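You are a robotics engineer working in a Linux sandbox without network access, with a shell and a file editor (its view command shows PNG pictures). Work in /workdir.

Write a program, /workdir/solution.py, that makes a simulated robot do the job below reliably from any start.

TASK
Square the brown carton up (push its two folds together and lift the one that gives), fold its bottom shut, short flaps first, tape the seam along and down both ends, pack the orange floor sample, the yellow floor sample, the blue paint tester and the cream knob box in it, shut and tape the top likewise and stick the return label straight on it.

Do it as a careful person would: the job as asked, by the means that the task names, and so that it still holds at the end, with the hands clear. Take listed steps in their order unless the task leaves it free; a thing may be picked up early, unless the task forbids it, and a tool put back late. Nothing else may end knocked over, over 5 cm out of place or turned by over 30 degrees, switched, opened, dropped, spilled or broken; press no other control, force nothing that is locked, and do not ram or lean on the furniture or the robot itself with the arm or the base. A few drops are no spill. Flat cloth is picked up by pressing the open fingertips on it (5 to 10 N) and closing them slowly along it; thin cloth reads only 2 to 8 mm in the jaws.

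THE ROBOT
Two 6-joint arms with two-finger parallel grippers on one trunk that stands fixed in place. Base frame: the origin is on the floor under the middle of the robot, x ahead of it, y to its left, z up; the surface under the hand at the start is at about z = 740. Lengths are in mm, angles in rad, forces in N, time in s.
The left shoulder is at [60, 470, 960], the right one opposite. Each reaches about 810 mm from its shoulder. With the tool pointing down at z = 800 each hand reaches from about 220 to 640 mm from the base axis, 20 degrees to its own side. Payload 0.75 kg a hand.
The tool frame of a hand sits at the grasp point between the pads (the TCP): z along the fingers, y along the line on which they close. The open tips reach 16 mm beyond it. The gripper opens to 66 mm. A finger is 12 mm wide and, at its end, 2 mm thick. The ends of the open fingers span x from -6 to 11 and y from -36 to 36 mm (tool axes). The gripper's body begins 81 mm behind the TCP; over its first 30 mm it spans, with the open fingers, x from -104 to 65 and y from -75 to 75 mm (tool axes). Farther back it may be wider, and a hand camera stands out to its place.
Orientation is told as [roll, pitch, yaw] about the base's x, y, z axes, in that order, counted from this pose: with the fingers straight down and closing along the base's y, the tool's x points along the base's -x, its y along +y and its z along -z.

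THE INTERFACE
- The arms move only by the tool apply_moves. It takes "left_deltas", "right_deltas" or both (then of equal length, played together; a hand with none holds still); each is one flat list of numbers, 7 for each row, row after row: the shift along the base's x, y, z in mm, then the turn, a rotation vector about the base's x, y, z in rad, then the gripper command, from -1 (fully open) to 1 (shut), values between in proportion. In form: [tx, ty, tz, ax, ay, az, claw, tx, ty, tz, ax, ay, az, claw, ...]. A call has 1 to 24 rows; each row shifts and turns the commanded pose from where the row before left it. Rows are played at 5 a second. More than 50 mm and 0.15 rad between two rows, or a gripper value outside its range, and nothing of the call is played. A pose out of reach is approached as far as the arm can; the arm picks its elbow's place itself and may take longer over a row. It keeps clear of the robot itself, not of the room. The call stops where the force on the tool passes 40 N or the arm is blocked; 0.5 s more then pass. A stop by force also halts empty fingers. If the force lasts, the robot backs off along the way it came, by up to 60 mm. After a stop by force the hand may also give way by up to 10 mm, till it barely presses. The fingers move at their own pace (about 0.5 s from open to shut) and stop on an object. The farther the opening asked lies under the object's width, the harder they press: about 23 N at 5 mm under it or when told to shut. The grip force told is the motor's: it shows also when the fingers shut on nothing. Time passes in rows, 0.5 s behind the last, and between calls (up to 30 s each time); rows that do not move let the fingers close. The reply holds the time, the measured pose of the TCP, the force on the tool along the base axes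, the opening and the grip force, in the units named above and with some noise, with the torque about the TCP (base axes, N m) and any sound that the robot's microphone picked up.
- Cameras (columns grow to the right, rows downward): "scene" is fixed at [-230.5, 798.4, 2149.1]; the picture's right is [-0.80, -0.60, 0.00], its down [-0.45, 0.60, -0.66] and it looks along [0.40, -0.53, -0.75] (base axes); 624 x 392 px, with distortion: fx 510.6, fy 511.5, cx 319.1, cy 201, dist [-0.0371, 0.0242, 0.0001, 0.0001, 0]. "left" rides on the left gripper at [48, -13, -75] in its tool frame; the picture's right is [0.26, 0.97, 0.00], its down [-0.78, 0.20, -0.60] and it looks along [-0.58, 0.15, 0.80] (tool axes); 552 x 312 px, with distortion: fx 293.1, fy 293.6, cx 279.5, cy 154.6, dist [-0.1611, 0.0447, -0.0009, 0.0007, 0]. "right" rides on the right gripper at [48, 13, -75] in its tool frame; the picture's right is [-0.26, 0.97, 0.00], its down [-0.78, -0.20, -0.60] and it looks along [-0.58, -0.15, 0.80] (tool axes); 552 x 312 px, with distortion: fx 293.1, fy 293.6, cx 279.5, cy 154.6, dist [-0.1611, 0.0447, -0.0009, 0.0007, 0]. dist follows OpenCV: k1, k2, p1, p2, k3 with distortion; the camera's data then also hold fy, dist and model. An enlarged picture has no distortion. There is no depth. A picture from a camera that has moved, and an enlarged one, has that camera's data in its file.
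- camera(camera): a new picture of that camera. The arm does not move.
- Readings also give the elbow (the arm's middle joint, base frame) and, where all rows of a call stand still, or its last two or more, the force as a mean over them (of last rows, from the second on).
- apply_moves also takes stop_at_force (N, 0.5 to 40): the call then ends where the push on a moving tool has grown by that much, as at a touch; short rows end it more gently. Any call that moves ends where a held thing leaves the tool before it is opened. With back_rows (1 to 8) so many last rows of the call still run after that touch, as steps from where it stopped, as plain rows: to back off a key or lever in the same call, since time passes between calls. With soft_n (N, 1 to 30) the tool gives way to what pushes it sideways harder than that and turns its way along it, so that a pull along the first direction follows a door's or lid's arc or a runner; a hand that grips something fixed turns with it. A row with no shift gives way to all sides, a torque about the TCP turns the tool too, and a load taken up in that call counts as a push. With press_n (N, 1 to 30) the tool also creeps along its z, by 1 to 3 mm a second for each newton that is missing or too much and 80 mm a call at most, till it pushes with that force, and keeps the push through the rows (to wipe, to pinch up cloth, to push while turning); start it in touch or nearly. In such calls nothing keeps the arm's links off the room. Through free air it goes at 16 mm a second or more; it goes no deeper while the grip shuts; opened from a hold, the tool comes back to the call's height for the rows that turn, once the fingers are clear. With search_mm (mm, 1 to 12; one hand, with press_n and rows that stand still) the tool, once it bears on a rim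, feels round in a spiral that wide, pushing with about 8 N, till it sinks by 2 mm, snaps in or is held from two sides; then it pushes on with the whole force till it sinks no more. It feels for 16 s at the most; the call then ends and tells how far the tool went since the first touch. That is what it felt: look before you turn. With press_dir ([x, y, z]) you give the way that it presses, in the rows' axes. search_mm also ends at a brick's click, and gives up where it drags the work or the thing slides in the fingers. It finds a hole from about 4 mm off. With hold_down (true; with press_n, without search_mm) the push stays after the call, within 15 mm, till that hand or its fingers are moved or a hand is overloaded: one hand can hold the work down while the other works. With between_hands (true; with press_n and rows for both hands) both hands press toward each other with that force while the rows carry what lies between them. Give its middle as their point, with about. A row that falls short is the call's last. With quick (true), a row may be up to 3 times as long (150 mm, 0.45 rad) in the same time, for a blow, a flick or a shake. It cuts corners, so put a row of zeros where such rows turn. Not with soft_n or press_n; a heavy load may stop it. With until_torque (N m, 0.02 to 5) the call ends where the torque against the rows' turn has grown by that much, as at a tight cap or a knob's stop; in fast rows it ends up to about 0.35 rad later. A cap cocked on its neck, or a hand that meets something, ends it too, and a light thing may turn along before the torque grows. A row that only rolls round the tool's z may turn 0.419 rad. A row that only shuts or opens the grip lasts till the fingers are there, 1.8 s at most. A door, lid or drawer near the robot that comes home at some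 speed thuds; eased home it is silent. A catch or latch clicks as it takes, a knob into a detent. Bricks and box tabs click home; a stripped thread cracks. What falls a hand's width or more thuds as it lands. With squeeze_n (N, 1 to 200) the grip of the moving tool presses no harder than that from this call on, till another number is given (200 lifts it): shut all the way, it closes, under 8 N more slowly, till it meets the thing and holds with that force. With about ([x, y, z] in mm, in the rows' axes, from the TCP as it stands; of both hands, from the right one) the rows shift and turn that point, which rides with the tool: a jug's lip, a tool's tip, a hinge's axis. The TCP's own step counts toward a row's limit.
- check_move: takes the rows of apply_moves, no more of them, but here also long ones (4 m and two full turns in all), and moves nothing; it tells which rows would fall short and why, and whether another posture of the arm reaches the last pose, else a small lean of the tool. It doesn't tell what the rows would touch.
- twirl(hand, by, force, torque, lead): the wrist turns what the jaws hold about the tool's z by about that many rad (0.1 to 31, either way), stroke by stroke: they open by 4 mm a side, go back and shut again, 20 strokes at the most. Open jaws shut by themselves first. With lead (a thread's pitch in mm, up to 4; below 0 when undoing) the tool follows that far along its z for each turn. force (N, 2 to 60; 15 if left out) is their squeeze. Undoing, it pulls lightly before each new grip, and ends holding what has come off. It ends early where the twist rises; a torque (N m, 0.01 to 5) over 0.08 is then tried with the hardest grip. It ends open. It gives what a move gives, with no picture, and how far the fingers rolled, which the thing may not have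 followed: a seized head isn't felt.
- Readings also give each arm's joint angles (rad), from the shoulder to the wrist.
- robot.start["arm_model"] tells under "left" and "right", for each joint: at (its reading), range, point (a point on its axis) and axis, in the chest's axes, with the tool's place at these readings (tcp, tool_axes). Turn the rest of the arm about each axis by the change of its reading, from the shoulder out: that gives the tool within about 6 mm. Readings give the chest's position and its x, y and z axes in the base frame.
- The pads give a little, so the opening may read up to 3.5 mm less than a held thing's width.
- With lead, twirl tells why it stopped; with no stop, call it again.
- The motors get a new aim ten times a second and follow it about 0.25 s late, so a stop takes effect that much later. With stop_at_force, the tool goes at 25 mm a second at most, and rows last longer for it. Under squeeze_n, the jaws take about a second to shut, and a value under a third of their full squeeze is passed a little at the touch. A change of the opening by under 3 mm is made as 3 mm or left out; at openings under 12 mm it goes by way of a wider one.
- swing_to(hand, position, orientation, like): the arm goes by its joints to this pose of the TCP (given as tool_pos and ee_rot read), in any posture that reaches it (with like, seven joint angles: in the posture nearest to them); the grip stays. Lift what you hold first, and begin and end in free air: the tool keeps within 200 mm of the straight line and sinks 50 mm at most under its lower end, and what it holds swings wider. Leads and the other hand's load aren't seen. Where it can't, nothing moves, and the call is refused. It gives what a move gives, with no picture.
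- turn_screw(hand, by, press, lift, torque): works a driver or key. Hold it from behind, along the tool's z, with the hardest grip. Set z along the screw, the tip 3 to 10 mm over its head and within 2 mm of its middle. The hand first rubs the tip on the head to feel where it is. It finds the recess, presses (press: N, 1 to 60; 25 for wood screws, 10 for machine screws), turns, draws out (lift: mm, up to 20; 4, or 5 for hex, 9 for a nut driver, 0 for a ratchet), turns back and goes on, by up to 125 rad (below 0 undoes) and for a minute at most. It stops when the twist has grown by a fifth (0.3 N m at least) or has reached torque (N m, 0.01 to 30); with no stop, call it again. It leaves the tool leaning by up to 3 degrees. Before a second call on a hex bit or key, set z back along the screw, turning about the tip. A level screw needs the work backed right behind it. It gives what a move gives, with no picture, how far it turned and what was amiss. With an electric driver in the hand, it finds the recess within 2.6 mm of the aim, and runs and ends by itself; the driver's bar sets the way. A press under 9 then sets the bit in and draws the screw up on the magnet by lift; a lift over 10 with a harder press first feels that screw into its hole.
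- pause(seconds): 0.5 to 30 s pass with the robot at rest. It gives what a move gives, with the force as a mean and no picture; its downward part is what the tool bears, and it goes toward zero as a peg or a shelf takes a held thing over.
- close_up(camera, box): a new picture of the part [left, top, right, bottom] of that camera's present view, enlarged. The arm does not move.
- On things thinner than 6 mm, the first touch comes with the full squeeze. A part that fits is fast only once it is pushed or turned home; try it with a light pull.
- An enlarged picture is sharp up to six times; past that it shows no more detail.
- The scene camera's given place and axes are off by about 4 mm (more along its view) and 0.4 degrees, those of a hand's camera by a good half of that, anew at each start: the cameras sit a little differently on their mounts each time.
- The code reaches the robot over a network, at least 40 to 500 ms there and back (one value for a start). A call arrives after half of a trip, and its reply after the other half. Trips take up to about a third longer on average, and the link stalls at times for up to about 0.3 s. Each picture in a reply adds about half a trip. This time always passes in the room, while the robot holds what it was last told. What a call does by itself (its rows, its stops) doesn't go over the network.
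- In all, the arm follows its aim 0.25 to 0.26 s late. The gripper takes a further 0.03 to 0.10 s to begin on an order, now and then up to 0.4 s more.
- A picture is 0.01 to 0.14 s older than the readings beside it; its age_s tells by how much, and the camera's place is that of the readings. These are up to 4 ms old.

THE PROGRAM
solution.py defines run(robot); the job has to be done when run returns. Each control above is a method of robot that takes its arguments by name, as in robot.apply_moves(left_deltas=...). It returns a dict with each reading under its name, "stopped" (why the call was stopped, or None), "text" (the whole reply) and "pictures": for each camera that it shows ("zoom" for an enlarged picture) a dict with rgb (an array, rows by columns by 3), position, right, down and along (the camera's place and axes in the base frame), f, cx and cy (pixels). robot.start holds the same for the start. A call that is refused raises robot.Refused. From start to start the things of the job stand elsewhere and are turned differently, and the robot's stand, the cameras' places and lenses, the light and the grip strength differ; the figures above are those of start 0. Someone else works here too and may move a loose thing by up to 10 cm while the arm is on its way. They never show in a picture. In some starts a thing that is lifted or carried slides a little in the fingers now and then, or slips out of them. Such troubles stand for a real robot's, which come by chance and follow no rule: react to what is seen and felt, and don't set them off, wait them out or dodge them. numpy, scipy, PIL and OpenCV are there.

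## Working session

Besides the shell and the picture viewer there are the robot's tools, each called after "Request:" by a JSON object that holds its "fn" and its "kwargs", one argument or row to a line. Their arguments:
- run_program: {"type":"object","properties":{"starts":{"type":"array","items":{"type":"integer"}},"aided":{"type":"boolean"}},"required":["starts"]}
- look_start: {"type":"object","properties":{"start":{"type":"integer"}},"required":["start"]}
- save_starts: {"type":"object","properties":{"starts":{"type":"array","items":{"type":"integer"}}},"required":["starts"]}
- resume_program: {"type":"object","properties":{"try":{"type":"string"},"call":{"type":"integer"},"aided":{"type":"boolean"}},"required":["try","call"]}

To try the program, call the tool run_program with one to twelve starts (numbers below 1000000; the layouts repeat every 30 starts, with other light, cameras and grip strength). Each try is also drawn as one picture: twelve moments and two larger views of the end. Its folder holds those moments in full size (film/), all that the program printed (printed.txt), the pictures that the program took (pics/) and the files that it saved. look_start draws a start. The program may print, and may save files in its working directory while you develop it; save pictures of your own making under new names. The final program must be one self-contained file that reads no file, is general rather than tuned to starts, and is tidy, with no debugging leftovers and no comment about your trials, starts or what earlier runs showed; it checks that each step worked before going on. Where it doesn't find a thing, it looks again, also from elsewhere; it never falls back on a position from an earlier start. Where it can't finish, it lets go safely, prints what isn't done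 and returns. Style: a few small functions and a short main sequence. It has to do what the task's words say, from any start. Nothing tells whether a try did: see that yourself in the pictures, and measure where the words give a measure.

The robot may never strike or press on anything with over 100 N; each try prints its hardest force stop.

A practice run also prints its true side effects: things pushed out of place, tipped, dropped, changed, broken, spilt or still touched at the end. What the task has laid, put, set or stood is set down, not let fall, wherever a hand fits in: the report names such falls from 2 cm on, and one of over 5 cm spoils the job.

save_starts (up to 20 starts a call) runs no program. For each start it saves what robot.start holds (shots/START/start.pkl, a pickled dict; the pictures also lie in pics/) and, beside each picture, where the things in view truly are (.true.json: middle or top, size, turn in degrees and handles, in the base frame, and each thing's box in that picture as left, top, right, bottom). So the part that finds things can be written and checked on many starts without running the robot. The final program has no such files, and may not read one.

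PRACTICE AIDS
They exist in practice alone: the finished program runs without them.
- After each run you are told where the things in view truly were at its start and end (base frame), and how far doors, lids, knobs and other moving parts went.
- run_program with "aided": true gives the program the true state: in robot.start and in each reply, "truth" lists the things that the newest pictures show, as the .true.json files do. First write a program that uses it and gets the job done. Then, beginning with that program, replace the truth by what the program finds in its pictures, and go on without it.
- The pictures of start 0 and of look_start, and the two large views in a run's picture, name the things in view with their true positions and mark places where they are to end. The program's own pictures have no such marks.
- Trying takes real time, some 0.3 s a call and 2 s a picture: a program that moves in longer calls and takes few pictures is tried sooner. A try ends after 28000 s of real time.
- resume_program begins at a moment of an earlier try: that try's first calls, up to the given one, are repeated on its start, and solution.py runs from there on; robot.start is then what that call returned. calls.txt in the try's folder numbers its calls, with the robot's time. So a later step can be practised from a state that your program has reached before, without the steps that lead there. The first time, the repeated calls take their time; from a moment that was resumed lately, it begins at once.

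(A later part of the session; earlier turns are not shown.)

```bash
cd /workdir; cat src/5_survey.py src/6_carton.py
```

```text
# ---------------------------------------------------------------- finding the things

def rest(cell):
    for arm in cell.arms:
        cell.travel(arm, rest_pose(arm))


def step_aside(cell, points):
    """Parks the arms where they hide the fewest of these points from the scene camera."""
    for arm in cell.arms:
        poses = [tip_at([260, y * arm.side, z], lean(0, tilt))
                 for y, z, tilt in grid((380, 470, 600), (900, 1000, 1100), (10, 40, 70))]
        options = [(hidden(points, cell.scene.pose[:3, 3], arm.solids(q), 10).sum(), k)
                   for k, q in enumerate(posture(arm.hand, pose) for pose in poses)
                   if joint_room(q) > 8 and arm.clearance([q], cell.obstacles(arm)) > 30]
        cell.travel(arm, poses[min(options)[1]])


def find_flat_carton(cell):
    """Searches the whole bench, with the scene camera or else with the hands' cameras; gives the view used."""
    carton = cell.carton
    step_aside(cell, grid(range(280, 600, 40), range(-280, 200, 40), [TABLE]))
    for arm in (None, *cell.arms):
        if arm:
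            cell.travel(arm, next(cell.viewpoints(arm, [430, 0, TABLE], 420, 0.8)))
        view = cell.hand_view(arm) if arm else cell.scene_view(corners(BENCH[None]))
        carton.values[:3] = 430, -60, 10
        carton.values = sweep([view], carton, Outline(carton.solids(), 25), 200, span(90, 4), 10, ())
        if locate([view], carton, 15, 6) > (0.6 if arm else 0.75):
            return
    raise Trouble("the flat carton was not found")


def varied_views(cell, arm, count):
    """Pictures of the flat carton from postures that differ as much as they can."""
    target = apply(cell.carton.pose(), [0, 40 * arm.side, 0])
    poses = list(cell.viewpoints(arm, target, 340))
    postures, chosen = np.array([posture(arm.hand, pose) for pose in poses]), [0]
    for _ in range(count - 1):
        chosen.append((np.abs(postures[:, None] - postures[chosen]) @ [2, 2, 2, 1, 1, 0.5]).min(1).argmax())
    views = []
    for k in sorted(chosen, key=lambda k: postures[k, 3] + 0.3 * postures[k, 5]):
        cell.travel(arm, poses[k])
        views.append(cell.hand_view(arm))
    cell.travel(arm, rest_pose(arm))
    return views


def calibrate(cell, views, things):
    """Finds the joints' offsets and the cameras' errors with which all views agree on the things."""
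    shapes = [thing.shape(thing.values[3:]) for thing in things]
    starts = np.cumsum([0] + [len(shape) for shape in shapes])

    def model(values):
        solids = [on_table(*place) @ shape for place, shape in zip(values[30:].reshape(-1, 3), shapes)]
        return [cell.camera_pose(view, values[:30].reshape(5, 6)) for view in views], np.concatenate(solids)

    prior = np.r_[np.zeros(30), np.ravel([thing.values[:3] for thing in things])]
    spread = np.array(2 * [1, 0.6, 0.6, 2.5, 2.5, 2.5] + 2 * [1.8, 1.8, 4, 0.25, 0.25, 0.25]
                      + [4, 4, 8, 0.4, 0.4, 0.4] + len(things) * [30, 30, 5])
    values = np.r_[cell.errors.ravel(), prior[30:]]
    solids = model(values)[1]
    outline = Outline(solids, 8, {start + k: thing.rounds[k] for start, thing in zip(starts, things) for k in thing.rounds})
    matches = [view.match(outline.on(solids), solids, 4) for view in views]
    for tolerance in (30, 10, 3, 1) if not cell.errors.any() else ():
        values = solve(views, matches, outline, model, values, prior, spread, tolerance)
    values, fit = refine(views, outline, model, values, prior, spread, (5, 4, 3, 2, 1.5))
    cell.errors = values[:30].reshape(5, 6)
    for arm, offset in zip(cell.arms, cell.errors):
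        arm.set_offset(offset)
    for thing, place in zip(things, values[30:].reshape(-1, 3)):
        thing.values[:3] = place
    return fit


def candidates(views, thing, others):
    """The few places on the bench where the views show most of a thing's colour, and little of it around."""
    xs, ys, mark = np.arange(250, 800, 7), np.arange(-620, 480, 7), thing.boxes[0]
    share = coloured(views, thing.colour, grid(xs, ys, [TABLE + mark[2, 3] + mark[2, 2]]), others)
    near, wide = (cv2.GaussianBlur(share.reshape(len(xs), -1), (0, 0), mark[1, 1] / k) for k in (10, 3.5))
    score = near - wide
    peaks = np.argwhere((score == cv2.dilate(score, np.ones((9, 9)))) & (score > 0.06))
    return [(xs[i], ys[j]) for i, j in sorted(peaks, key=lambda peak: -score[tuple(peak)])[:4]]


def likeness(views, thing, reach, turning, others):
    """Fits a thing to the three views that show it best, and tells how well its edges and its colour agree."""
    def top():
        return apply(thing.solids()[0], grid(span(0.7, 0.35), span(0.7, 0.35), [1]))

    points = np.r_[top(), corners(thing.solids())]
    views = sorted(views, key=lambda view: -view.shows(points, others).mean()**3 * view.scale(points[0]))[:3]
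    fit = locate(views, thing, reach, turning, others=others, step=4)
    return fit * min(1, 2.5 * coloured(views, thing.colour, top(), others).mean())


def find(views, thing, others):
    """Looks for a thing all over the bench; tells whether it is there."""
    best = 0.7, thing.values
    for x, y in candidates(views, thing, others):
        thing.values = np.array([x, y, 0.0])
        best = max(best, (likeness(views, thing, 20, thing.turning, others), thing.values), key=lambda entry: entry[0])
    thing.values = best[1]
    return best[0] > 0.7


def look(cell, arm, target, distance, attempt=0, side=None):
    """A picture of a point, from above or from a side; each further attempt takes it from elsewhere."""
    arm.opening = arm.opening if arm.load else OPEN
    options = cell.viewpoints(arm, target, distance, *() if side is None else (0.88, side))
    poses = list(islice(options, 12 * attempt + 1))
    if not poses:
        raise Trouble("there is nowhere to look from")
    cell.travel(arm, poses[-1])
    return cell.hand_view(arm)


def search(cell, thing, arms, views=()):
    """Finds a thing anywhere on the bench, with more and more pictures of where it was last seen and of the rest."""
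    views, others = list(views), cell.solids([thing])
    spots = [thing.values[:2]] * (thing in cell.things) + [(430, 270), (450, -400), (640, 150), (640, -200), (400, 0)]
    for attempt, (x, y) in enumerate([*spots, *spots]):
        if views and find(views, thing, others):
            return views
        arm = min(arms, key=lambda arm: -y * arm.side)
        if y * arm.side > -60:
            views.append(look(cell, arm, [x, y, TABLE + 20], 340, attempt // len(spots)))
    raise Trouble(f"the {thing.name} was not found")


def is_there(cell, thing, views, least):
    """Fits a thing to views of the place where it was last seen; it keeps its values if it is not there."""
    expected = thing.values
    others = cell.solids([other for other in cell.things if other.name == thing.name])
    there = locate(views, thing, 12, min(thing.turning, 20), others=others, step=4) > least
    thing.values = thing.values if there else expected
    return there


def survey(cell):
    """Calibrates arms and cameras on the flat carton, then finds everything else."""
    carton = cell.carton
    for _ in range(3):
        find_flat_carton(cell)
        views = [cell.scene_view(corners(BENCH[None]))]
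        pictures = [view for arm in cell.arms for view in varied_views(cell, arm, 7)]
        views += [view for view in pictures if align(view, carton.solids()) > 0.6]
        if len(views) > 11 and calibrate(cell, views, [carton]) > 0.85:
            break
        cell.errors[:] = 0
    else:
        raise Trouble("the cameras could not be calibrated")
    views += [look(cell, arm, [x, y * arm.side, TABLE], 380) for arm in cell.arms for x, y in ((640, 180), (450, 340))]
    cell.things = [carton]
    for thing in (cell.label, cell.gun, *cell.goods):
        views = search(cell, thing, cell.arms, views)
        cell.things.append(thing)
    cell.wall, cell.unexplored = min(cell.wall, cell.gun.values[1] - 180), []
    calibrate(cell, views, cell.things)


def watch_carton(cell, arms, joints, reach=30, turning=12):
    """Fits the carton, with these ranges of its joints, to fresh pictures; tells whether it fits them."""
    carton, views = cell.carton, [cell.hand_view(arm) for arm in cell.arms if arm not in arms]
    expected = carton.values
    for attempt in range(2):
        middle = apply(carton.pose(), [0, 0, carton.height(expected[3]) + 40 * bool(carton.pitch)])
        views += [look(cell, arm, middle, 420, attempt) for arm in arms]
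        if attempt:
            views.append(cell.scene_view(corners(carton.solids())))
        if locate(views, carton, reach * (1 + 2 * attempt), turning * (1 + attempt), joints, cell.solids([carton])) > 0.75:
            return True
        carton.values = expected
    return False


# ---------------------------------------------------------------- squaring and turning the carton

WALL, NEAR, RIGHT_FLAP, FAR, LEFT_FLAP = range(3, 8)


def blend(start, end, share):
    return stepped(start, share * step_between(start, end))


def pressing(arm, point):
    """Fingertips on a point, leaning away from the shoulder as far as the reach asks for."""
    x, y, _ = point - shoulder(arm.hand)
    azimuth, far = np.degrees(np.arctan2(y, x)), np.interp(np.hypot(x, y), (580, 700), (0, 1))
    return tip_at(point, lean(azimuth, 8 + 38 * far, azimuth * max(1 - 2 * far, 0)))


def drag(cell, tracks, force):
    """Presses each arm's shut fingers on the first point of its track and draws them along it."""
    paths = {arm: [pressing(arm, point) for point in track] for arm, track in tracks.items()}
    for arm, path in paths.items():
        arm.opening = 0
        cell.travel(arm, shift(z=40) @ path[0])
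    cell.settle({arm: shift(z=8) @ path[0] for arm, path in paths.items()}, step=15)
    cell.move({arm: path[:1] for arm, path in paths.items()}, push={arm: [0, 0, -force] for arm in paths}, step=5, free=False)
    ways = {arm: track[-1] - track[0] for arm, track in tracks.items()}
    cell.move({arm: path[1:] for arm, path in paths.items()}, step=10, free=False, wait=2,
              push={arm: 0.4 * force * way / (np.linalg.norm(way) + 5) - [0, 0, force] for arm, way in ways.items()})
    cell.move({arm: [arm.goal] for arm in paths}, push={arm: [0, 0, -0.4 * force] for arm in paths}, free=False)
    cell.move({arm: [shift(z=50) @ arm.goal] for arm in paths}, push={arm: [0, 0, 0] for arm in paths}, step=15)


def slide(cell, place):
    """Drags the carton, flat or shut, to a place under both hands."""
    carton = cell.carton
    way = [blend(carton.pose(), on_table(*place), share) for share in np.linspace(0, 1, 6)]
    x, y, z = (-50, 90, 109) if carton.pitch else (-60, 130, 10)
    drag(cell, {arm: [apply(pose, [x, y * arm.side, z]) for pose in way] for arm in cell.arms}, 8)
    carton.values[:3] = place


def front_frame(carton):
    """On the table under the middle of the wall on which the carton lies."""
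    return carton.pose() @ shift(y=80 * sincos(carton.values[WALL])[1])


def hook_pose(front, x, z, opening=OPEN):
    return front @ tip_at([x, -80, z], lean(-8, 36, 90), -opening / 2)


def pin_pose(front, x=-116, y=-80, z=5):
    return front @ tip_at([x, y, z], lean(-8, 45, 90))


def pinch_pose(front, wall, flap=38):
    """On the raised flap of the upper long wall, when the walls stand at an angle."""
    (rise, run), (sin, cos) = sincos(flap), sincos(wall)
    return front @ tip_at([-50.5 - 45 * run, -75 - 160 * cos, 4.5 + 160 * sin + 45 * rise],
                          lean(0, 90 - flap) @ turn("x", -25) @ turn("z", 90))


def raise_flap(cell, height):
    """One hand holds the flat carton down; a finger of the other slips under its upper flap and bends that up."""
    left, right = cell.arms
    front = front_frame(cell.carton)
    hold = front @ tip_at([32, -85, 10], lean(88, 38))

    def arc(angles):
        return [hook_pose(front, -50.5 - 66 * cos, 12 + 66 * sin, left.opening) for sin, cos in map(sincos, angles)]

    right.opening, left.opening = 24, OPEN
    cell.travel(right, shift(z=50) @ hold)
    cell.travel(left, hook_pose(front, -146, 70))
    cell.settle({right: shift(z=10) @ hold, left: hook_pose(front, -146, 20)}, step=15)
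    cell.go(right, hold, push=[0, 0, -14], step=4, free=False)
    cell.settle({left: hook_pose(front, -143, height + 2)}, step=6)
    cell.go(left, hook_pose(front, -143, height), hook_pose(front, -118, height), step=4, free=False)
    cell.go(left, hook_pose(front, -118, 20), step=2, free=False)
    cell.go(left, *arc(range(10, 41, 5)), step=8, free=False)
    cell.grip({left: 26})
    cell.go(left, *arc(range(60, 101, 5)), step=8, free=False, wait=5)
    cell.go(left, *arc((85, 70, 60)), step=12, free=False)
    cell.grip({left: OPEN})
    cell.go(left, *arc((35, 25)), hook_pose(front, -140, 45), hook_pose(front, -146, 70), step=15)
    cell.go(right, shift(z=70) @ hold, push=[0, 0, 0], step=15)


def lift_wall(cell):
    """Lifts the upper wall by its raised flap, past square, so that it springs back to square."""
    left, right = cell.arms
    front, wall = front_frame(cell.carton), cell.carton.values[WALL]
    left.opening, right.opening = 0, 40
    cell.travel(left, pin_pose(front, -135, z=45))
    cell.settle({left: pin_pose(front, z=14)}, step=12)
    cell.go(left, pin_pose(front), push=[0, 0, -10], step=4, free=False)
    cell.travel(right, pinch_pose(front, wall) @ shift(z=-50))
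    cell.settle({right: pinch_pose(front, wall)}, step=12)
    cell.grip({right: 0})
    cell.go(right, *[pinch_pose(front, angle) for angle in np.linspace(wall, 120, 13)], step=10, free=False)
    cell.go(left, pin_pose(front, -128, z=17), push=[0, 0, 0], step=8)
    cell.go(left, pin_pose(front, -130, -20, 19), pin_pose(front, -130, 180, 35), pin_pose(front, -130, 250, 155))
    cell.go(right, pinch_pose(front, 130), shift(z=-6) @ pinch_pose(front, 141), step=6, free=False)
    cell.take(cell.robot.pause(seconds=8))
    cell.go(right, pinch_pose(front, 125), pinch_pose(front, 105), step=8, free=False)
    cell.grip({right: 50})
    cell.go(right, right.goal @ shift(z=-80), step=15)
    cell.carton.values[:2], cell.carton.values[WALL] = front[:2, 3], 90


def stand_up(cell, place):
    """Takes the lying carton by its short flaps and stands it up, open end upward."""
    carton = cell.carton
    start, end = carton.pose() @ shift(z=83), on_table(*place)
    carton.pitch = 90
    end, carton.pitch = end @ shift(z=carton.height()), 0

    def pinch(arm, share, back=0):
        middle = shift(z=48 * abs(np.sin(np.pi * share))**0.6) @ blend(start, end, share) @ turn("y", 90 * share)
        return (middle @ shift(-47, 111.5 * arm.side) @ turn("z", -arm.side * (3 + share * (9 + 3 * arm.side)))
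                @ shift(-54 - back, 0, 22 + 0.2 * back * (1 - share)) @ lean(0, 76))

    for arm in cell.arms:
        arm.opening = 44
        cell.travel(arm, shift(z=20) @ pinch(arm, 0, 60))
    cell.move({arm: [pinch(arm, 0, 50)] for arm in cell.arms})
    cell.settle({arm: pinch(arm, 0) for arm in cell.arms}, step=15)
    cell.grip({arm: 0 for arm in cell.arms})
    cell.move({arm: [pinch(arm, share) for share in np.linspace(0, 1, 13)] for arm in cell.arms}, step=12, free=False)
    cell.move({arm: [shift(z=-6) @ pinch(arm, 1)] for arm in cell.arms}, step=2, free=False)
    cell.grip({arm: 44 for arm in cell.arms})
    carton.values[:3], carton.pitch = place, 90
    cell.move({arm: [pinch(arm, 1, 55) @ turn("y", -20)] for arm in cell.arms}, step=20)


def lay_down(cell, place):
    """Squeezes the standing carton by its short walls and tips it away, so that its lower end faces the robot."""
    carton = cell.carton
    start, end = carton.pose(), on_table(*place)

    def middle(share):
        sin, cos = sincos(90 * share)
        return blend(start, end, share) @ shift(z=83 * sin + 131 * cos + 8 * (0 < share < 1)) @ turn("y", 90 * share)

    def squeeze(arm, share, off=0, back=0):
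        return (middle(share) @ shift(-60, arm.side * (113 + off), -12) @ turn("y", np.interp(share, (0, 0.35), (-50, -25)) - 90 * share)
                @ shift(z=back) @ tip_at([0, 0, 0], lean(-90 * arm.side, 42, -90 * arm.side), 33 * arm.side))

    shares = np.linspace(0, 1, 10)
    for arm in cell.arms:
        arm.opening, arm.contact = OPEN, TIP + [0, 33 * arm.side, 0]
        cell.travel(arm, squeeze(arm, 0, 20, 60))
    cell.settle({arm: squeeze(arm, 0, 14) for arm in cell.arms}, step=20)
    cell.move({arm: [squeeze(arm, 0)] for arm in cell.arms}, step=4, free=False)
    cell.move({arm: [squeeze(arm, share) for share in (0, 0, *shares)] for arm in cell.arms}, step=10, free=False,
              push={arm: [-7 * arm.side * middle(share)[:3, 1] for share in (0, 0, *shares)] for arm in cell.arms})
    cell.move({arm: [shift(z=-5) @ squeeze(arm, 1)] for arm in cell.arms}, step=3, free=False)
    carton.values, carton.pitch, carton.sealed = np.r_[place, 180 - carton.values[WALL], 0, 0, 0, 0], 0, True
    cell.move({arm: [squeeze(arm, 1, 5), squeeze(arm, 1, 20), shift(z=90) @ squeeze(arm, 1, 20)] for arm in cell.arms},
              push={arm: [0, 0, 0] for arm in cell.arms}, step=15)
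    for arm in cell.arms:
        arm.contact = TIP


# ---------------------------------------------------------------- folding an end shut

def rim_frame(carton, place=None):
    """Between the hinges of the standing carton's upper short flaps."""
    return carton.pose(place) @ shift(z=carton.height() + 47)


def resting_on(point, normal, attitude):
    """Tool pose that rests the nearest corner of a fingertip on a surface."""
    reach = (grid((-6, 6), (-1, 1), [0]) @ attitude[:3, :3].T @ normal).min()
    return tip_at(point - reach * normal, attitude)


def fold_short_flaps(cell):
    """Both hands bend the short flaps well past shut, so that they spring back to shut."""
    rim, angles = rim_frame(cell.carton), range(0, 161, 10)

    def outward(arm, angle):
        sin, cos = sincos(angle)
        return np.array([0, arm.side * cos, sin])

    def finger(arm, angle, radius=None, off=0):
        (sin, cos), radius = sincos(angle), radius or np.interp(angle, (60, 150), (48, 36))
        point = [0, arm.side * (110 - radius * sin), radius * cos] + (3 + off) * outward(arm, angle)
        attitude = lean(-90 * arm.side, np.interp(angle, (0, 90, 130), (42, 28, 21)), -90 * arm.side)
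        return rim @ resting_on(point, outward(arm, angle), attitude) @ shift(y=34 * arm.side)

    for arm in cell.arms:
        arm.opening, arm.contact = OPEN, TIP - [0, 34 * arm.side, 0]
        cell.travel(arm, finger(arm, 0, 105, 45))
    cell.move({arm: [finger(arm, 0, 48, 30), finger(arm, 0, 48, 12)] for arm in cell.arms})
    cell.move({arm: [finger(arm, angle) for angle in angles] for arm in cell.arms}, step=6, free=False, wait=10,
              push={arm: [-np.interp(angle, (0, 50, 100, 160), (2, 3.5, 4.5, 7)) * rim[:3, :3] @ outward(arm, angle)
                          for angle in angles] for arm in cell.arms})
    cell.move({arm: [finger(arm, angle) for angle in (140, 120, 100, 80, 55)] for arm in cell.arms},
              push={arm: [0, 0, 0] for arm in cell.arms}, step=10)
    cell.carton.values[[RIGHT_FLAP, LEFT_FLAP]] = 90
    cell.move({arm: [finger(arm, 55, 45, 80)] for arm in cell.arms})
    for arm in cell.arms:
        arm.contact = TIP


def long_flap(rim, side, angle):
    """The hinge frame of the near (side 1) or the far (side -1) flap, with z along the flap."""
    return rim @ shift(-80 * side, 0, 3.5) @ turn("y", side * angle)


def corner_pose(rim, arm, angle, back=0):
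    """The left hand on the near flap's left corner, or the right hand on the far flap's right one."""
    return (long_flap(rim, arm.side, angle) @ shift(-1.5 * arm.side, 84 * arm.side, 60)
            @ lean(-90 * arm.side, 50 - 5 * arm.side, 90 - 90 * arm.side) @ shift(z=-back))


def holding_pose(rim, angle, off=0):
    """A finger of the left hand on the near flap; at 90 degrees the other one lies on the far flap."""
    point = apply(long_flap(rim, 1, angle), [-3 - off, 45, np.interp(angle, (40, 90), (52, 47))])
    attitude = pose_of([0, 0, 0], rim[:3, :3]) @ lean(-90, 45)
    return tip_at(point, attitude, -33) @ shift(-np.interp(angle, (20, 90), (0, 6)))


def fold_long_flaps(cell, place):
    """Carries the carton to a place by its long flaps and folds them; the left hand stays, holding both shut."""
    (left, right), carton = cell.arms, cell.carton
    start, rim = rim_frame(carton), rim_frame(carton, place)
    angles = {left: (carton.values[NEAR], 66), right: (carton.values[FAR], 40)}
    paths = {arm: [corner_pose(shift(z=6 * abs(np.sin(np.pi * share))**0.5) @ blend(start, rim, share), arm,
                               np.interp(share, (0, 1), angles[arm])) for share in np.linspace(0, 1, 10)] for arm in cell.arms}
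    for arm, path in paths.items():
        arm.opening = 50
        cell.travel(arm, path[0] @ shift(z=-70))
    cell.settle({arm: path[0] for arm, path in paths.items()}, step=15)
    cell.grip({left: 0, right: 0})
    cell.move(paths, step=8, free=False, wait=10)
    carton.values[:3], carton.values[[NEAR, FAR]] = place, 90
    cell.move({left: [corner_pose(rim, left, angle) for angle in (52, 42, 34)],
               right: [corner_pose(rim, right, angle) for angle in (46, 58, 70)]}, step=8, free=False)
    cell.grip({left: 24})
    cell.go(left, corner_pose(rim, left, 34, 60), shift(z=50) @ corner_pose(rim, left, 34, 70))
    left.opening, left.contact = OPEN, TIP - [0, 33, 0]
    cell.travel(left, shift(z=70) @ holding_pose(rim, 10, 6), [carton])
    cell.go(left, holding_pose(rim, 10, 6))
    part = 20, 30, 40, 50, 58
    cell.go(left, *[holding_pose(rim, angle) for angle in part], step=6, free=False,
            push=[rim[:3, :3] @ [np.interp(angle, (20, 50), (0, 1.5)), 0, np.interp(angle, (20, 60), (0, -2))] for angle in part])
    left.contact, right.opening = TIP, 28
    cell.go(right, corner_pose(rim, right, 65), wait=3, free=False)
    cell.go(right, shift(*rim[:3, :3] @ [0, -65, 15]) @ right.goal, step=12)
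    press_shut(cell, 70, 80)


def press_shut(cell, *angles):
    """The left hand takes the long flaps through their last degrees, and stays there holding both."""
    arm, rim = cell.left, rim_frame(cell.carton)
    cell.go(arm, *[holding_pose(rim, angle) for angle in (*angles, 90)], step=5, free=False,
            push=[[0, 0, -force] for force in np.interp((*angles, 90), (70, 80, 90), (6, 9, 16))])
    if (arm.pose() - arm.goal)[2, 3] > 12:
        raise Trouble("the long flaps jam")
```

```bash
cd /workdir; cat harness.py tmp/go.sh tmp/l.sh tmp/ed.py tmp/v.sh build.py
```

```text
# ================================================================ practice harness (not part of the final program)
import pickle, os, glob, sys, time, traceback
np.set_printoptions(precision=0, suppress=True, linewidth=200)
NAMES = {'label': 'return label', 'tape gun': 'red tape gun', 'orange sample': 'orange floor sample', 'yellow sample': 'yellow floor sample',
         'knob box': 'cream knob box', 'paint tester': 'blue paint tester'}
LOG = open('log.txt', 'w', buffering=1)
SPY = CELL = None
def log(*a): print('%d/%.0f' % (SPY.calls, SPY.t), *a, file=LOG)


class Spy:
    def __init__(s, robot):
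        s.robot, s.start, s.T, s.calls, s.t = robot, robot.start, {}, 0, robot.start.get('time_s', 0)
        s.Refused = robot.Refused; s.note(robot.start)

    def note(s, r):
        s.now = {t['name']: t for t in r.get('truth', [])}; s.T.update(s.now); s.t = r.get('time_s', s.t); return r

    def __getattr__(s, name):
        def call(**k):
            s.calls += 1; r = s.note(getattr(s.robot, name)(**k))
            if r.get('stopped'): log('!!', r['stopped'][:150], where())
            for line in r.get('text', '').split('\n'):
                if 'heard' in line and 'rip' not in line or 'out of reach' in line: log('  ~', line[:150], where())
            return r
        return call


def where():
    return [f'{f.name}:{f.lineno}' for f in traceback.extract_stack() if f.filename == __file__ and f.lineno < FIRST_LINE and f.name not in ('move', 'go', 'until', 'run')][-2:]
FIRST_LINE = open(__file__).read().split('# =========')[0].count('\n')


def state():
    c = SPY.T.get('brown carton', {})
    return '%s %s/%s ' % (np.array(c.get('centre', [])), c.get('yaw'), c.get('tilt')) + ' '.join(
        '%s:%.0f' % (''.join(w[0] for w in n[13:].split()), t['now']) for n, t in sorted(SPY.T.items()) if 'now' in t and abs(t['now']) > 0.9 and 'back wall' not in n and 'right wall' not in n)


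def true_values(th):
    t = SPY.T.get(NAMES[th.name])
    if not t: return np.zeros(3)
    P = on_table(*t['centre'][:2], t['yaw'] + 90 * (th.name == 'label')) @ (shift(38, 10) if 'gun' in th.name else np.eye(4))
    return np.r_[P[:2, 3], yaw_of(P)]


def miss(th):
    e = th.values[:3] - true_values(th); e[2] = (e[2] + 90) % 180 - 90 if th.turning else 0
    return e


def hands():
    return ' '.join('%s err%s w%.0f' % (a.hand[0], (a.pose() - a.goal)[:3, 3], a.width()) for a in CELL.arms)


def traced(name, tell):
    f = globals()[name]
    def g(*a, **k):
        try: r = f(*a, **k)
        except Trouble as e: log(name, 'TROUBLE', e); raise
        log(name, *tell(r, *a)); return r
    g.__name__ = name; globals()[name] = g


def shot(tag, *cams):
    """extra pictures, kept with their calibrated poses"""
    c = CELL.carton; box = corners(np.array([c.pose() @ upright(0, 0, 330, 440, 0, 300)]))
    views = [CELL.scene_view(box) if cam == 'scene' else CELL.hand_view(getattr(CELL, cam)) for cam in cams]
    for cam, v in zip(cams, views): cv2.imwrite('%03d_%s_%s.jpg' % (SPY.calls, tag, cam), v.rgb[:, :, ::-1])
    return views


def keep(name, views, **more):
    pickle.dump(([{k: v for k, v in view.__dict__.items() if k not in ('slopes', 'arm')} for view in views], dict(SPY.T), more), open(name + '.pkl', 'wb'))


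_locate = locate
def locate(views, thing, *a, **k):
    before = thing.values.copy(); fit = _locate(views, thing, *a, **k); locate.fit, locate.values = fit, thing.values
    if isinstance(thing, (Carton, HeldGun)) and SPY and SPY.t > 150:
        keep('%03d_%s' % (SPY.calls, type(thing).__name__), views, a=a[:3], before=before, values=thing.values, base=thing.base, fit=fit,
             pitch=getattr(thing, 'pitch', 0), sealed=getattr(thing, 'sealed', 0), others=CELL.solids([thing]))
    return fit


traced('watch_carton', lambda r, cell, *a: ('fit %.2f' % locate.fit, cell.carton.values, '|', state()))
traced('is_there', lambda r, cell, th, *a: (th.name, 'fit %.2f' % locate.fit, th.values, 'miss', miss(th)))
traced('pick_up', lambda r, cell, arm, th, *a: (th.name, hands()))
traced('set_down', lambda r, cell, arm, v: (v,))
traced('search', lambda r, cell, th, *a: (th.name, th.values, 'miss', miss(th)))
traced('survey', lambda r, cell: (cell.errors[:2].round(1).tolist(), cell.carton.values[:3], *[miss(th) for th in cell.things[1:]]))
traced('measure_gun', lambda r, cell: ('fit %.2f' % r, cell.right.grasp[:3, 3], np.degrees(step_between(lean(0, 0, 180), cell.right.grasp)[3:])))
traced('tape_shows', lambda r, cell, *a: (''.join('.#'[int(x)] for x in r),))
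traced('label_shows', lambda r, cell: (r, 'fit %.2f' % locate.fit, locate.values, SPY.T['return label'] if SPY.T else ''))
traced('release', lambda r, cell, arm, *a: ((arm.pose() - arm.goal)[:3, 3],))
traced('let_go', lambda r, cell: ())
traced('draw_near', lambda r, cell, arm, th: (th.name, th.values))
for _name in 'raise_flap lift_wall stand_up fold_short_flaps fold_long_flaps run_tape lay_down stow stick_label put_gun_back slide'.split():
    traced(_name, lambda r, cell, *a, n=_name: (shot(n, 'scene') and '', r if r is not None else '', hands(), '|', state()))


ROLLS = 1
_go = Cell.go
def go(cell, arm, *poses, **k):
    r = _go(cell, arm, *poses, **k)
    if ROLLS and arm.load is cell.gun and k.get('push') is not None:
        heard = [l[7:] for l in cell.reply['text'].split('\n') if l.startswith('heard')]; rim = inverse(rim_frame(cell.carton)); true = ''
        for cam in ('right', 'scene') if ROLLS > 1 else ():
            SPY.camera(camera=cam); g = SPY.now.get('red tape gun')
            if g:
                c = np.array(g['centre']); d = c - g['handles'][0]; d /= np.linalg.norm(d); z = (arm.pose() @ inverse(arm.grasp))[:3, 2]; z = z - d * (z @ d)
                true = apply(rim @ pose_of(c, np.column_stack([d, np.cross(z, d), z])) @ turn('z', -10.3), [141, -49.5, 0]); break
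        if ROLLS > 1 and len(true):
            c = apply(rim, SPY.T['brown carton']['centre']); true = true - [c[0] - 81.5 * np.sign(c[0]), c[1], 0]
        log('  roll', apply(rim @ arm.goal @ inverse(arm.grasp), ROLLER)[1:], 'read', apply(rim @ arm.pose() @ inverse(arm.grasp), ROLLER), true, rim[:3, :3] @ cell.reply['right_force'], *heard)
    return r
Cell.go = go


def checkpoint(number):
    CELL.take(SPY.pause(seconds=0.5))
    plain = lambda o, *no: {k: v for k, v in o.__dict__.items() if k not in no}
    pickle.dump(dict(cell=plain(CELL, 'robot', 'reply', 'arms', 'left', 'right', 'carton', 'things', 'scene', 'label', 'gun', 'goods'), scene=plain(CELL.scene),
                     arms=[plain(a, 'reading', 'outline', 'load') for a in CELL.arms], calls=SPY.calls, number=number, T=SPY.T,
                     things=[(plain(t, 'boxes'), t in CELL.things) for t in (CELL.carton, CELL.label, CELL.gun, *CELL.goods)]), open('ckpt_%d.pkl' % number, 'wb'))
    log('== checkpoint', number, 'after', STEPS[number - 1][0])


def restore(path):
    d = pickle.load(open(path, 'rb')); cell = Cell.__new__(Cell); cell.__dict__.update(d['cell']); cell.robot, cell.reply = SPY, SPY.start
    cell.scene = View.__new__(View); cell.scene.__dict__.update(d['scene']); cell.arms = cell.left, cell.right = [Arm.__new__(Arm) for _ in HANDS]
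    for a, v in zip(cell.arms, d['arms']):
        a.__dict__.update(v); a.reading, a.load = SPY.start, None; a.outline = Outline(a.solids(a.joints(), OPEN), 20)
    things = cell.carton, cell.label, cell.gun, *cell.goods = [Carton(), *make_things()]
    for t, (v, _) in zip(things, d['things']): t.values, t.base = v['values'], v['base']
    cell.carton.pitch, cell.carton.sealed = d['things'][0][0]['pitch'], d['things'][0][0]['sealed']
    cell.things = [t for t, (_, on) in zip(things, d['things']) if on]; SPY.calls, SPY.T = d['calls'], d['T']
    return cell, d['number']


def begin(robot):
    """resumes from the checkpoint whose time matches"""
    global SPY, CELL
    SPY = Spy(robot)
    CELL, first = restore(RESUME) if SPY.t > 1 else (Cell(SPY), 0)
    return CELL, first


RESUME, LAST = None, 99
def run(robot):
    cell, first = begin(robot)
    for number in range(first, min(len(STEPS), LAST)):
        try:
            STEPS[number][1](cell); checkpoint(number + 1)
        except Exception as e:
            log('STOP in', STEPS[number][0], repr(e), '' if isinstance(e, Trouble) else traceback.format_exc()); print('STOP in', STEPS[number][0], e)
            shot('stop', 'scene'); let_go(cell); return
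    print('done')
#!/bin/bash
# go.sh [run ckpt [last]] : builds solution.py for a resume
cd /workdir; echo -n > tmp/e0.py
[ -n "$1" ] && { d=$(ls -d runs/$1); echo "RESUME='/workdir/$d/ckpt_$2.pkl'" >> tmp/e0.py; grep "== checkpoint $2 " $d/log.txt; }
[ -n "$3" ] && echo "LAST=$3" >> tmp/e0.py
python3 build.py tmp/e0.py
#!/bin/bash
# l.sh run [grep -v pattern] : compact log
for d in /workdir/runs/$1*; do echo "== $(basename $d)"; grep -vE "${2:-XXXX}" $d/log.txt | sed -E 's/  */ /g; s/\[ /[/g; s/\.([] ])/\1/g; s/ [bf]tf:-?[12]\b//g; s/; the commanded pose is now.*one//; s/\(the readings are from after the stop\)//' | cut -c1-${W:-190}; done
def sub(f,a,b,n=1):
    import glob
    f=glob.glob('/workdir/src/%s_*.py'%f)[0] if str(f).isdigit() else '/workdir/'+f
    s=open(f).read(); assert s.count(a)==n,(f,a,s.count(a)); open(f,'w').write(s.replace(a,b))
def redef(f,name,text):
    """replaces a top-level function"""
    import glob,re
    f=glob.glob('/workdir/src/%s_*.py'%f)[0]; s=open(f).read()
    m=re.search(r'^(def|class) %s\b.*?(?=\n\n\n|\n?\Z)'%name,s,re.S|re.M); assert m,name
    open(f,'w').write(s[:m.start()]+text.strip('\n')+s[m.end():])
#!/bin/bash
# v.sh run cols width pattern...  -> tmp/a.png
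d=$(ls -d /workdir/runs/$1*); c=$2; w=$3; shift 3; f=""
for p in "$@"; do f="$f $(ls $d/$p)"; done
python3 /workdir/tmp/sheet.py /workdir/tmp/a.png $c $w $f
"""build.py [final]: src/*.py -> prog.py, and solution.py (with the practice harness unless final)"""
import glob,sys
text=''.join(open(f).read() for f in sorted(glob.glob('/workdir/src/*.py')))
open('/workdir/prog.py','w').write(text)
if 'final' in sys.argv: open('/workdir/solution.py','w').write(text)
elif len(sys.argv)>1: open('/workdir/solution.py','w').write(text+'\n\n'+open('/workdir/harness.py').read()+'\n'+open(sys.argv[1]).read())
```

```bash
cd /workdir; cat src/7_goods.py; tmp/l.sh 082_start0 'search|is_there|pick_up' | tail -45
```

```text
# ---------------------------------------------------------------- loose things

WORK_AREA = np.array([block([240, -300, 700], [600, 205, 800]), block([240, 200, 700], [420, 290, 800])])
LANES = {"orange sample": ((25,), 0), "yellow sample": ((-10, 3), 0), "knob box": ((-25,), 0), "paint tester": ((8,), 20)}
PACKING_TILT = 12
TILTS, SKEWS = (PACKING_TILT, 24, 35, 46), (0, 12, -12)


def breadth(thing):
    return 2 * halves(thing.boxes)[-1, 1]


def top_grasps(thing, tilts=(PACKING_TILT,)):
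    """Tool poses across a thing's middle, in its frame."""
    point = [0, 0, max(corners(thing.boxes)[:, 2].max() - 16, 4)]
    return [tip_at(point, lean(azimuth, tilt)) for tilt in tilts for azimuth in range(0, 360, 180 if thing.turning else 20)]


def above(pose):
    return shift(z=50) @ pose @ shift(25, 0, -20)


def choose(cell, arm, thing, grasps, place=None, skews=(0,)):
    """A grasp for which an arm has room at the thing's place, and the same as the hand comes, askew if need be."""
    place = thing.pose() if place is None else place
    opening = 22 if thing is cell.label else min(breadth(thing) + 20, OPEN)
    for skew in skews:
        for grasp in grasps:
            askew = pose_of(grasp[:3, 3], turn("z", skew)[:3, :3] @ grasp[:3, :3])
            if cell.room(arm, [place @ askew, above(place @ askew)], [thing], opening) > 3:
                return grasp, askew
    return None


def hover(cell, arm, thing, grasps, skews=(0,)):
    """Brings the hand before a thing and makes sure from there where that lies; gives a grasp and its pose."""
    for attempt in range(2):
        views = [look(cell, arm, corners(thing.solids()).mean(0), 300 if thing in (cell.gun, cell.label) else 250, attempt)]
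        if not is_there(cell, thing, views, 0.8):
            search(cell, thing, [arm], views)
        choice = choose(cell, arm, thing, grasps, skews=skews)
        if choice is None:
            raise Trouble(f"the {thing.name} cannot be reached")
        arm.opening = 22 if thing is cell.label else OPEN
        cell.travel(arm, above(thing.pose() @ choice[1]))
        if is_there(cell, copy(thing), [cell.hand_view(arm)], 0.5):
            break
    return choice[0], thing.pose() @ choice[1]


def pick_up(cell, arm, thing, grasps, skews=(0,), squeeze=10):
    """Takes a thing and lifts it a little."""
    grasp, pose = hover(cell, arm, thing, grasps, skews)
    arm.opening = min(breadth(thing) + 30, OPEN)
    cell.settle({arm: shift(z=30) @ pose})
    if cell.go(arm, pose, step=8, stop_at_force=15):
        raise Trouble(f"the fingers met something at the {thing.name}")
    cell.settle({arm: pose})
    cell.grip({arm: 0}, squeeze_n=squeeze)
    if abs(arm.width() - breadth(thing)) > 7:
        raise Trouble(f"the {thing.name} was missed")
    arm.load, arm.grasp = thing, grasp
    cell.go(arm, shift(z=45) @ pose, step=12)


def release(cell, arm, values, gap=14):
    thing, arm.load = arm.load, None
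    thing.values = np.array(values, float)
    cell.grip({arm: min(breadth(thing) + gap, OPEN)}, squeeze_n=200)


def set_down(cell, arm, values):
    """Sets what the hand holds down at these values on its base."""
    pose = arm.load.pose(values) @ arm.grasp
    cell.travel(arm, shift(z=35) @ pose, step=30)
    cell.settle({arm: shift(z=8) @ pose}, step=12)
    cell.go(arm, shift(z=-2) @ pose, step=4, free=False)
    release(cell, arm, values)
    cell.go(arm, shift(z=60) @ pose, step=15)


def is_ready(cell, thing, values=None):
    """Whether a thing lies out of the carton's way, and so that the left hand can take it for packing."""
    return apart(thing.solids(values), WORK_AREA) > 0 and choose(cell, cell.left, thing, top_grasps(thing), thing.pose(values))


def parking(cell, arm):
    """A free place, far to the left, where what the hand holds will lie ready."""
    thing = arm.load
    thing.base = shift(z=TABLE)
    for values in sorted(grid(range(330, 660, 20), range(235, 375, 15), range(-180, 180, 30)),
                         key=lambda values: values[0] - 2 * values[1] + 0.2 * abs(values[2] - thing.values[2])):
        solids = thing.solids(values)
        if (corners(solids)[:, 0].min() > 300 and corners(solids)[:, 1].max() < 398
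                and apart(solids, cell.solids([cell.carton])) > 25 and is_ready(cell, thing, values)
                and choose(cell, arm, thing, [arm.grasp], thing.pose(values))):
            return values
    raise Trouble(f"there is no room for the {thing.name}")


def midway(cell, arm):
    """A place, on the flat carton or clear of it, where the left hand can take over what the right one holds."""
    thing, carton = arm.load, cell.carton
    for values in sorted(grid(range(340, 500, 20), range(-80, 81, 20), range(-180, 180, 20)), key=lambda values: abs(values[1])):
        on_top = (np.abs(apply(inverse(carton.pose()), corners(thing.solids(values)))[:, :2]) < [120, 175]).all()
        thing.base = shift(z=TABLE + 10 * on_top)
        if (apart(thing.solids(values), cell.solids([carton] * int(on_top))) > 25
                and choose(cell, arm, thing, [arm.grasp], thing.pose(values))
                and choose(cell, cell.left, thing, top_grasps(thing), thing.pose(values))):
            return values
    raise Trouble(f"there is no place to hand the {thing.name} over")


def draw_near(cell, arm, thing):
    """Drags a thing that lies too far off for a grasp by the shortest free way toward the shoulder."""
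    top = [0, 0, corners(thing.boxes)[:, 2].max() + 2]
    hover(cell, arm, thing, [inverse(thing.pose()) @ pressing(arm, apply(thing.pose(), top))])
    start, others = apply(thing.pose(), top), cell.solids([thing])
    for move in sorted(grid(span(260, 20), span(260, 20), [0]), key=np.linalg.norm):
        moves = np.linspace([0, 0, 0], move, 6)
        if (np.hypot(*(start + move - shoulder(arm.hand))[:2]) < 585
                and all(apart(shift(*part) @ thing.solids(), others) > 9 for part in moves[2:])):
            drag(cell, {arm: start - 8 * move / (np.linalg.norm(move) + 1) + moves}, 5)
            thing.values[:2] += move[:2]
            return
    raise Trouble(f"the {thing.name} is hemmed in")


def difficulty(cell, thing):
    """0 if the left hand can take a thing, 1 if only the right one can, 2 if neither."""
    grasps = top_grasps(thing, TILTS)
    return next((k for k, arm in enumerate(cell.arms) if choose(cell, arm, thing, grasps, skews=SKEWS)), 2)


def bring_on(cell, thing):
    """Takes a thing one stage further on its way to where it lies ready."""
    stage = difficulty(cell, thing)
    if stage == 2:
        arm = cell.left if thing.values[1] > 0 else cell.right
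        draw_near(cell, arm, thing)
    else:
        arm = cell.arms[stage]
        pick_up(cell, arm, thing, top_grasps(thing, TILTS), SKEWS)
        set_down(cell, arm, (parking, midway)[stage](cell, arm))
    if arm is cell.right:
        cell.travel(arm, rest_pose(arm))


def stow(cell, thing):
    """Lays a thing in its lane. The hand nearly fills the carton, so it tilts about its middle to reach a side."""
    arm, rim, (tilts, floor) = cell.left, rim_frame(cell.carton), LANES[thing.name]
    pick_up(cell, arm, thing, top_grasps(thing))

    def inside(x, tilt, z=None):
        attitude = turn("y", -tilt) @ lean(-90, PACKING_TILT)
        rail, points = apply(attitude, [-5, 0, -93]), corners(attitude @ arm.held())
        return rim @ shift(x - rail[0], -points[:, 1].mean(), floor - 96 - points[:, 2].min() if z is None else z - rail[2]) @ attitude

    side, last = np.sign(tilts[0]), [inside(0, tilt) for tilt in tilts]
    way = [inside(x * side, 20 * side, z) for x, z in ((-35, 254), (-35, 168), (10, 138), (10, 115), (-7, 88), (-7, 61))]
    cell.travel(arm, way[0], step=30)
    cell.settle({arm: way[0]})
    cell.go(arm, *way[1:4], step=12, free=False)
    cell.go(arm, *[pose for pose in way[4:] if pose[2, 3] > last[0][2, 3] + 12], *[shift(z=8) @ pose for pose in last], last[-1],
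            step=8, free=False)
    leave = shift(z=30) @ last[-1], inside(0, 0.7 * tilts[-1], 144), inside(0, 0, 234)
    release(cell, arm, thing.values, 8)
    cell.things.remove(thing)
    cell.go(arm, leave[0], step=8, free=False)
    cell.go(arm, *leave[1:], step=15)
 ~~~~~~~~~~~~~~~~^^^^^^
 File "solution.py", line 1627, in seal
 until(cell, lambda: is_taped(cell), shut_and_tape, [], [], [])
 ~~~~~^^^^^^^^^^^^^^^^^^^^^^^^^^^^^^^^^^^^^^^^^^^^^^^^^^^^^^^^^
 File "solution.py", line 1553, in until
 step(cell, *variant)
 ~~~~^^^^^^^^^^^^^^^^
 File "solution.py", line 1613, in shut_and_tape
 take_gun(cell)
 ~~~~~~~~^^^^^^
 File "solution.py", line 1381, in take_gun
 ~~~~~~~^^^^^^^^^^^^^^^^^^^^^^^^^^^^^^^^^^^^^^^^^^^^^^
 File "solution.py", line 1727, in g
 try: r = f(*a, **k)
 ~^^^^^^^^^
 grasp, pose = hover(cell, arm, thing, grasps, skews)
 ~~~~~^^^^^^^^^^^^^^^^^^^^^^^^^^^^^^^^^
 File "solution.py", line 1204, in hover
 views = [look(cell, arm, corners(thing.solids()).mean(0), 300 if thing in (cell.gun, cell.label) else 250, attempt)]
 ~~~~^^^^^^^^^^^^^^^^^^^^^^^^^^^^^^^^^^^^^^^^^^^^^^^^^^^^^^^^^^^^^^^^^^^^^^^^^^^^^^^^^^^^^^^^^^^^^^^^^^^^^^
 File "solution.py", line 843, in look
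 cell.travel(arm, poses[-1])
 ~~~~~~~~~~~^^^^^^^^^^^^^^^^
 File "solution.py", line 690, in travel
 self.go(arm, *best, step=step)
 ~~~~~~~^^^^^^^^^^^^^^^^^^^^^^^
 File "solution.py", line 1773, in go
 r = _go(cell, arm, *poses, **k)
 File "solution.py", line 644, in go
 return self.move({arm: list(poses)}, push=None if push is None else {arm: push}, **options)
 ~~~~~~~~~^^^^^^^^^^^^^^^^^^^^^^^^^^^^^^^^^^^^^^^^^^^^^^^^^^^^^^^^^^^^^^^^^^^^^^^^^^^
 File "solution.py", line 631, in move
 self.take(self.robot.apply_moves(**deltas, **options))
 ~~~~~~~~~~~~~~~~~~~~~~^^^^^^^^^^^^^^^^^^^^^
 File "solution.py", line 1689, in call
 s.calls += 1; r = s.note(getattr(s.robot, name)(**k))
 ~~~~~~~~~~~~~~~~~~~~~~^^^^^
 ~~~~~~~~~~~~^^
Refused: row 1 steps farther than a row can; nothing moved

300/736 let_go
```

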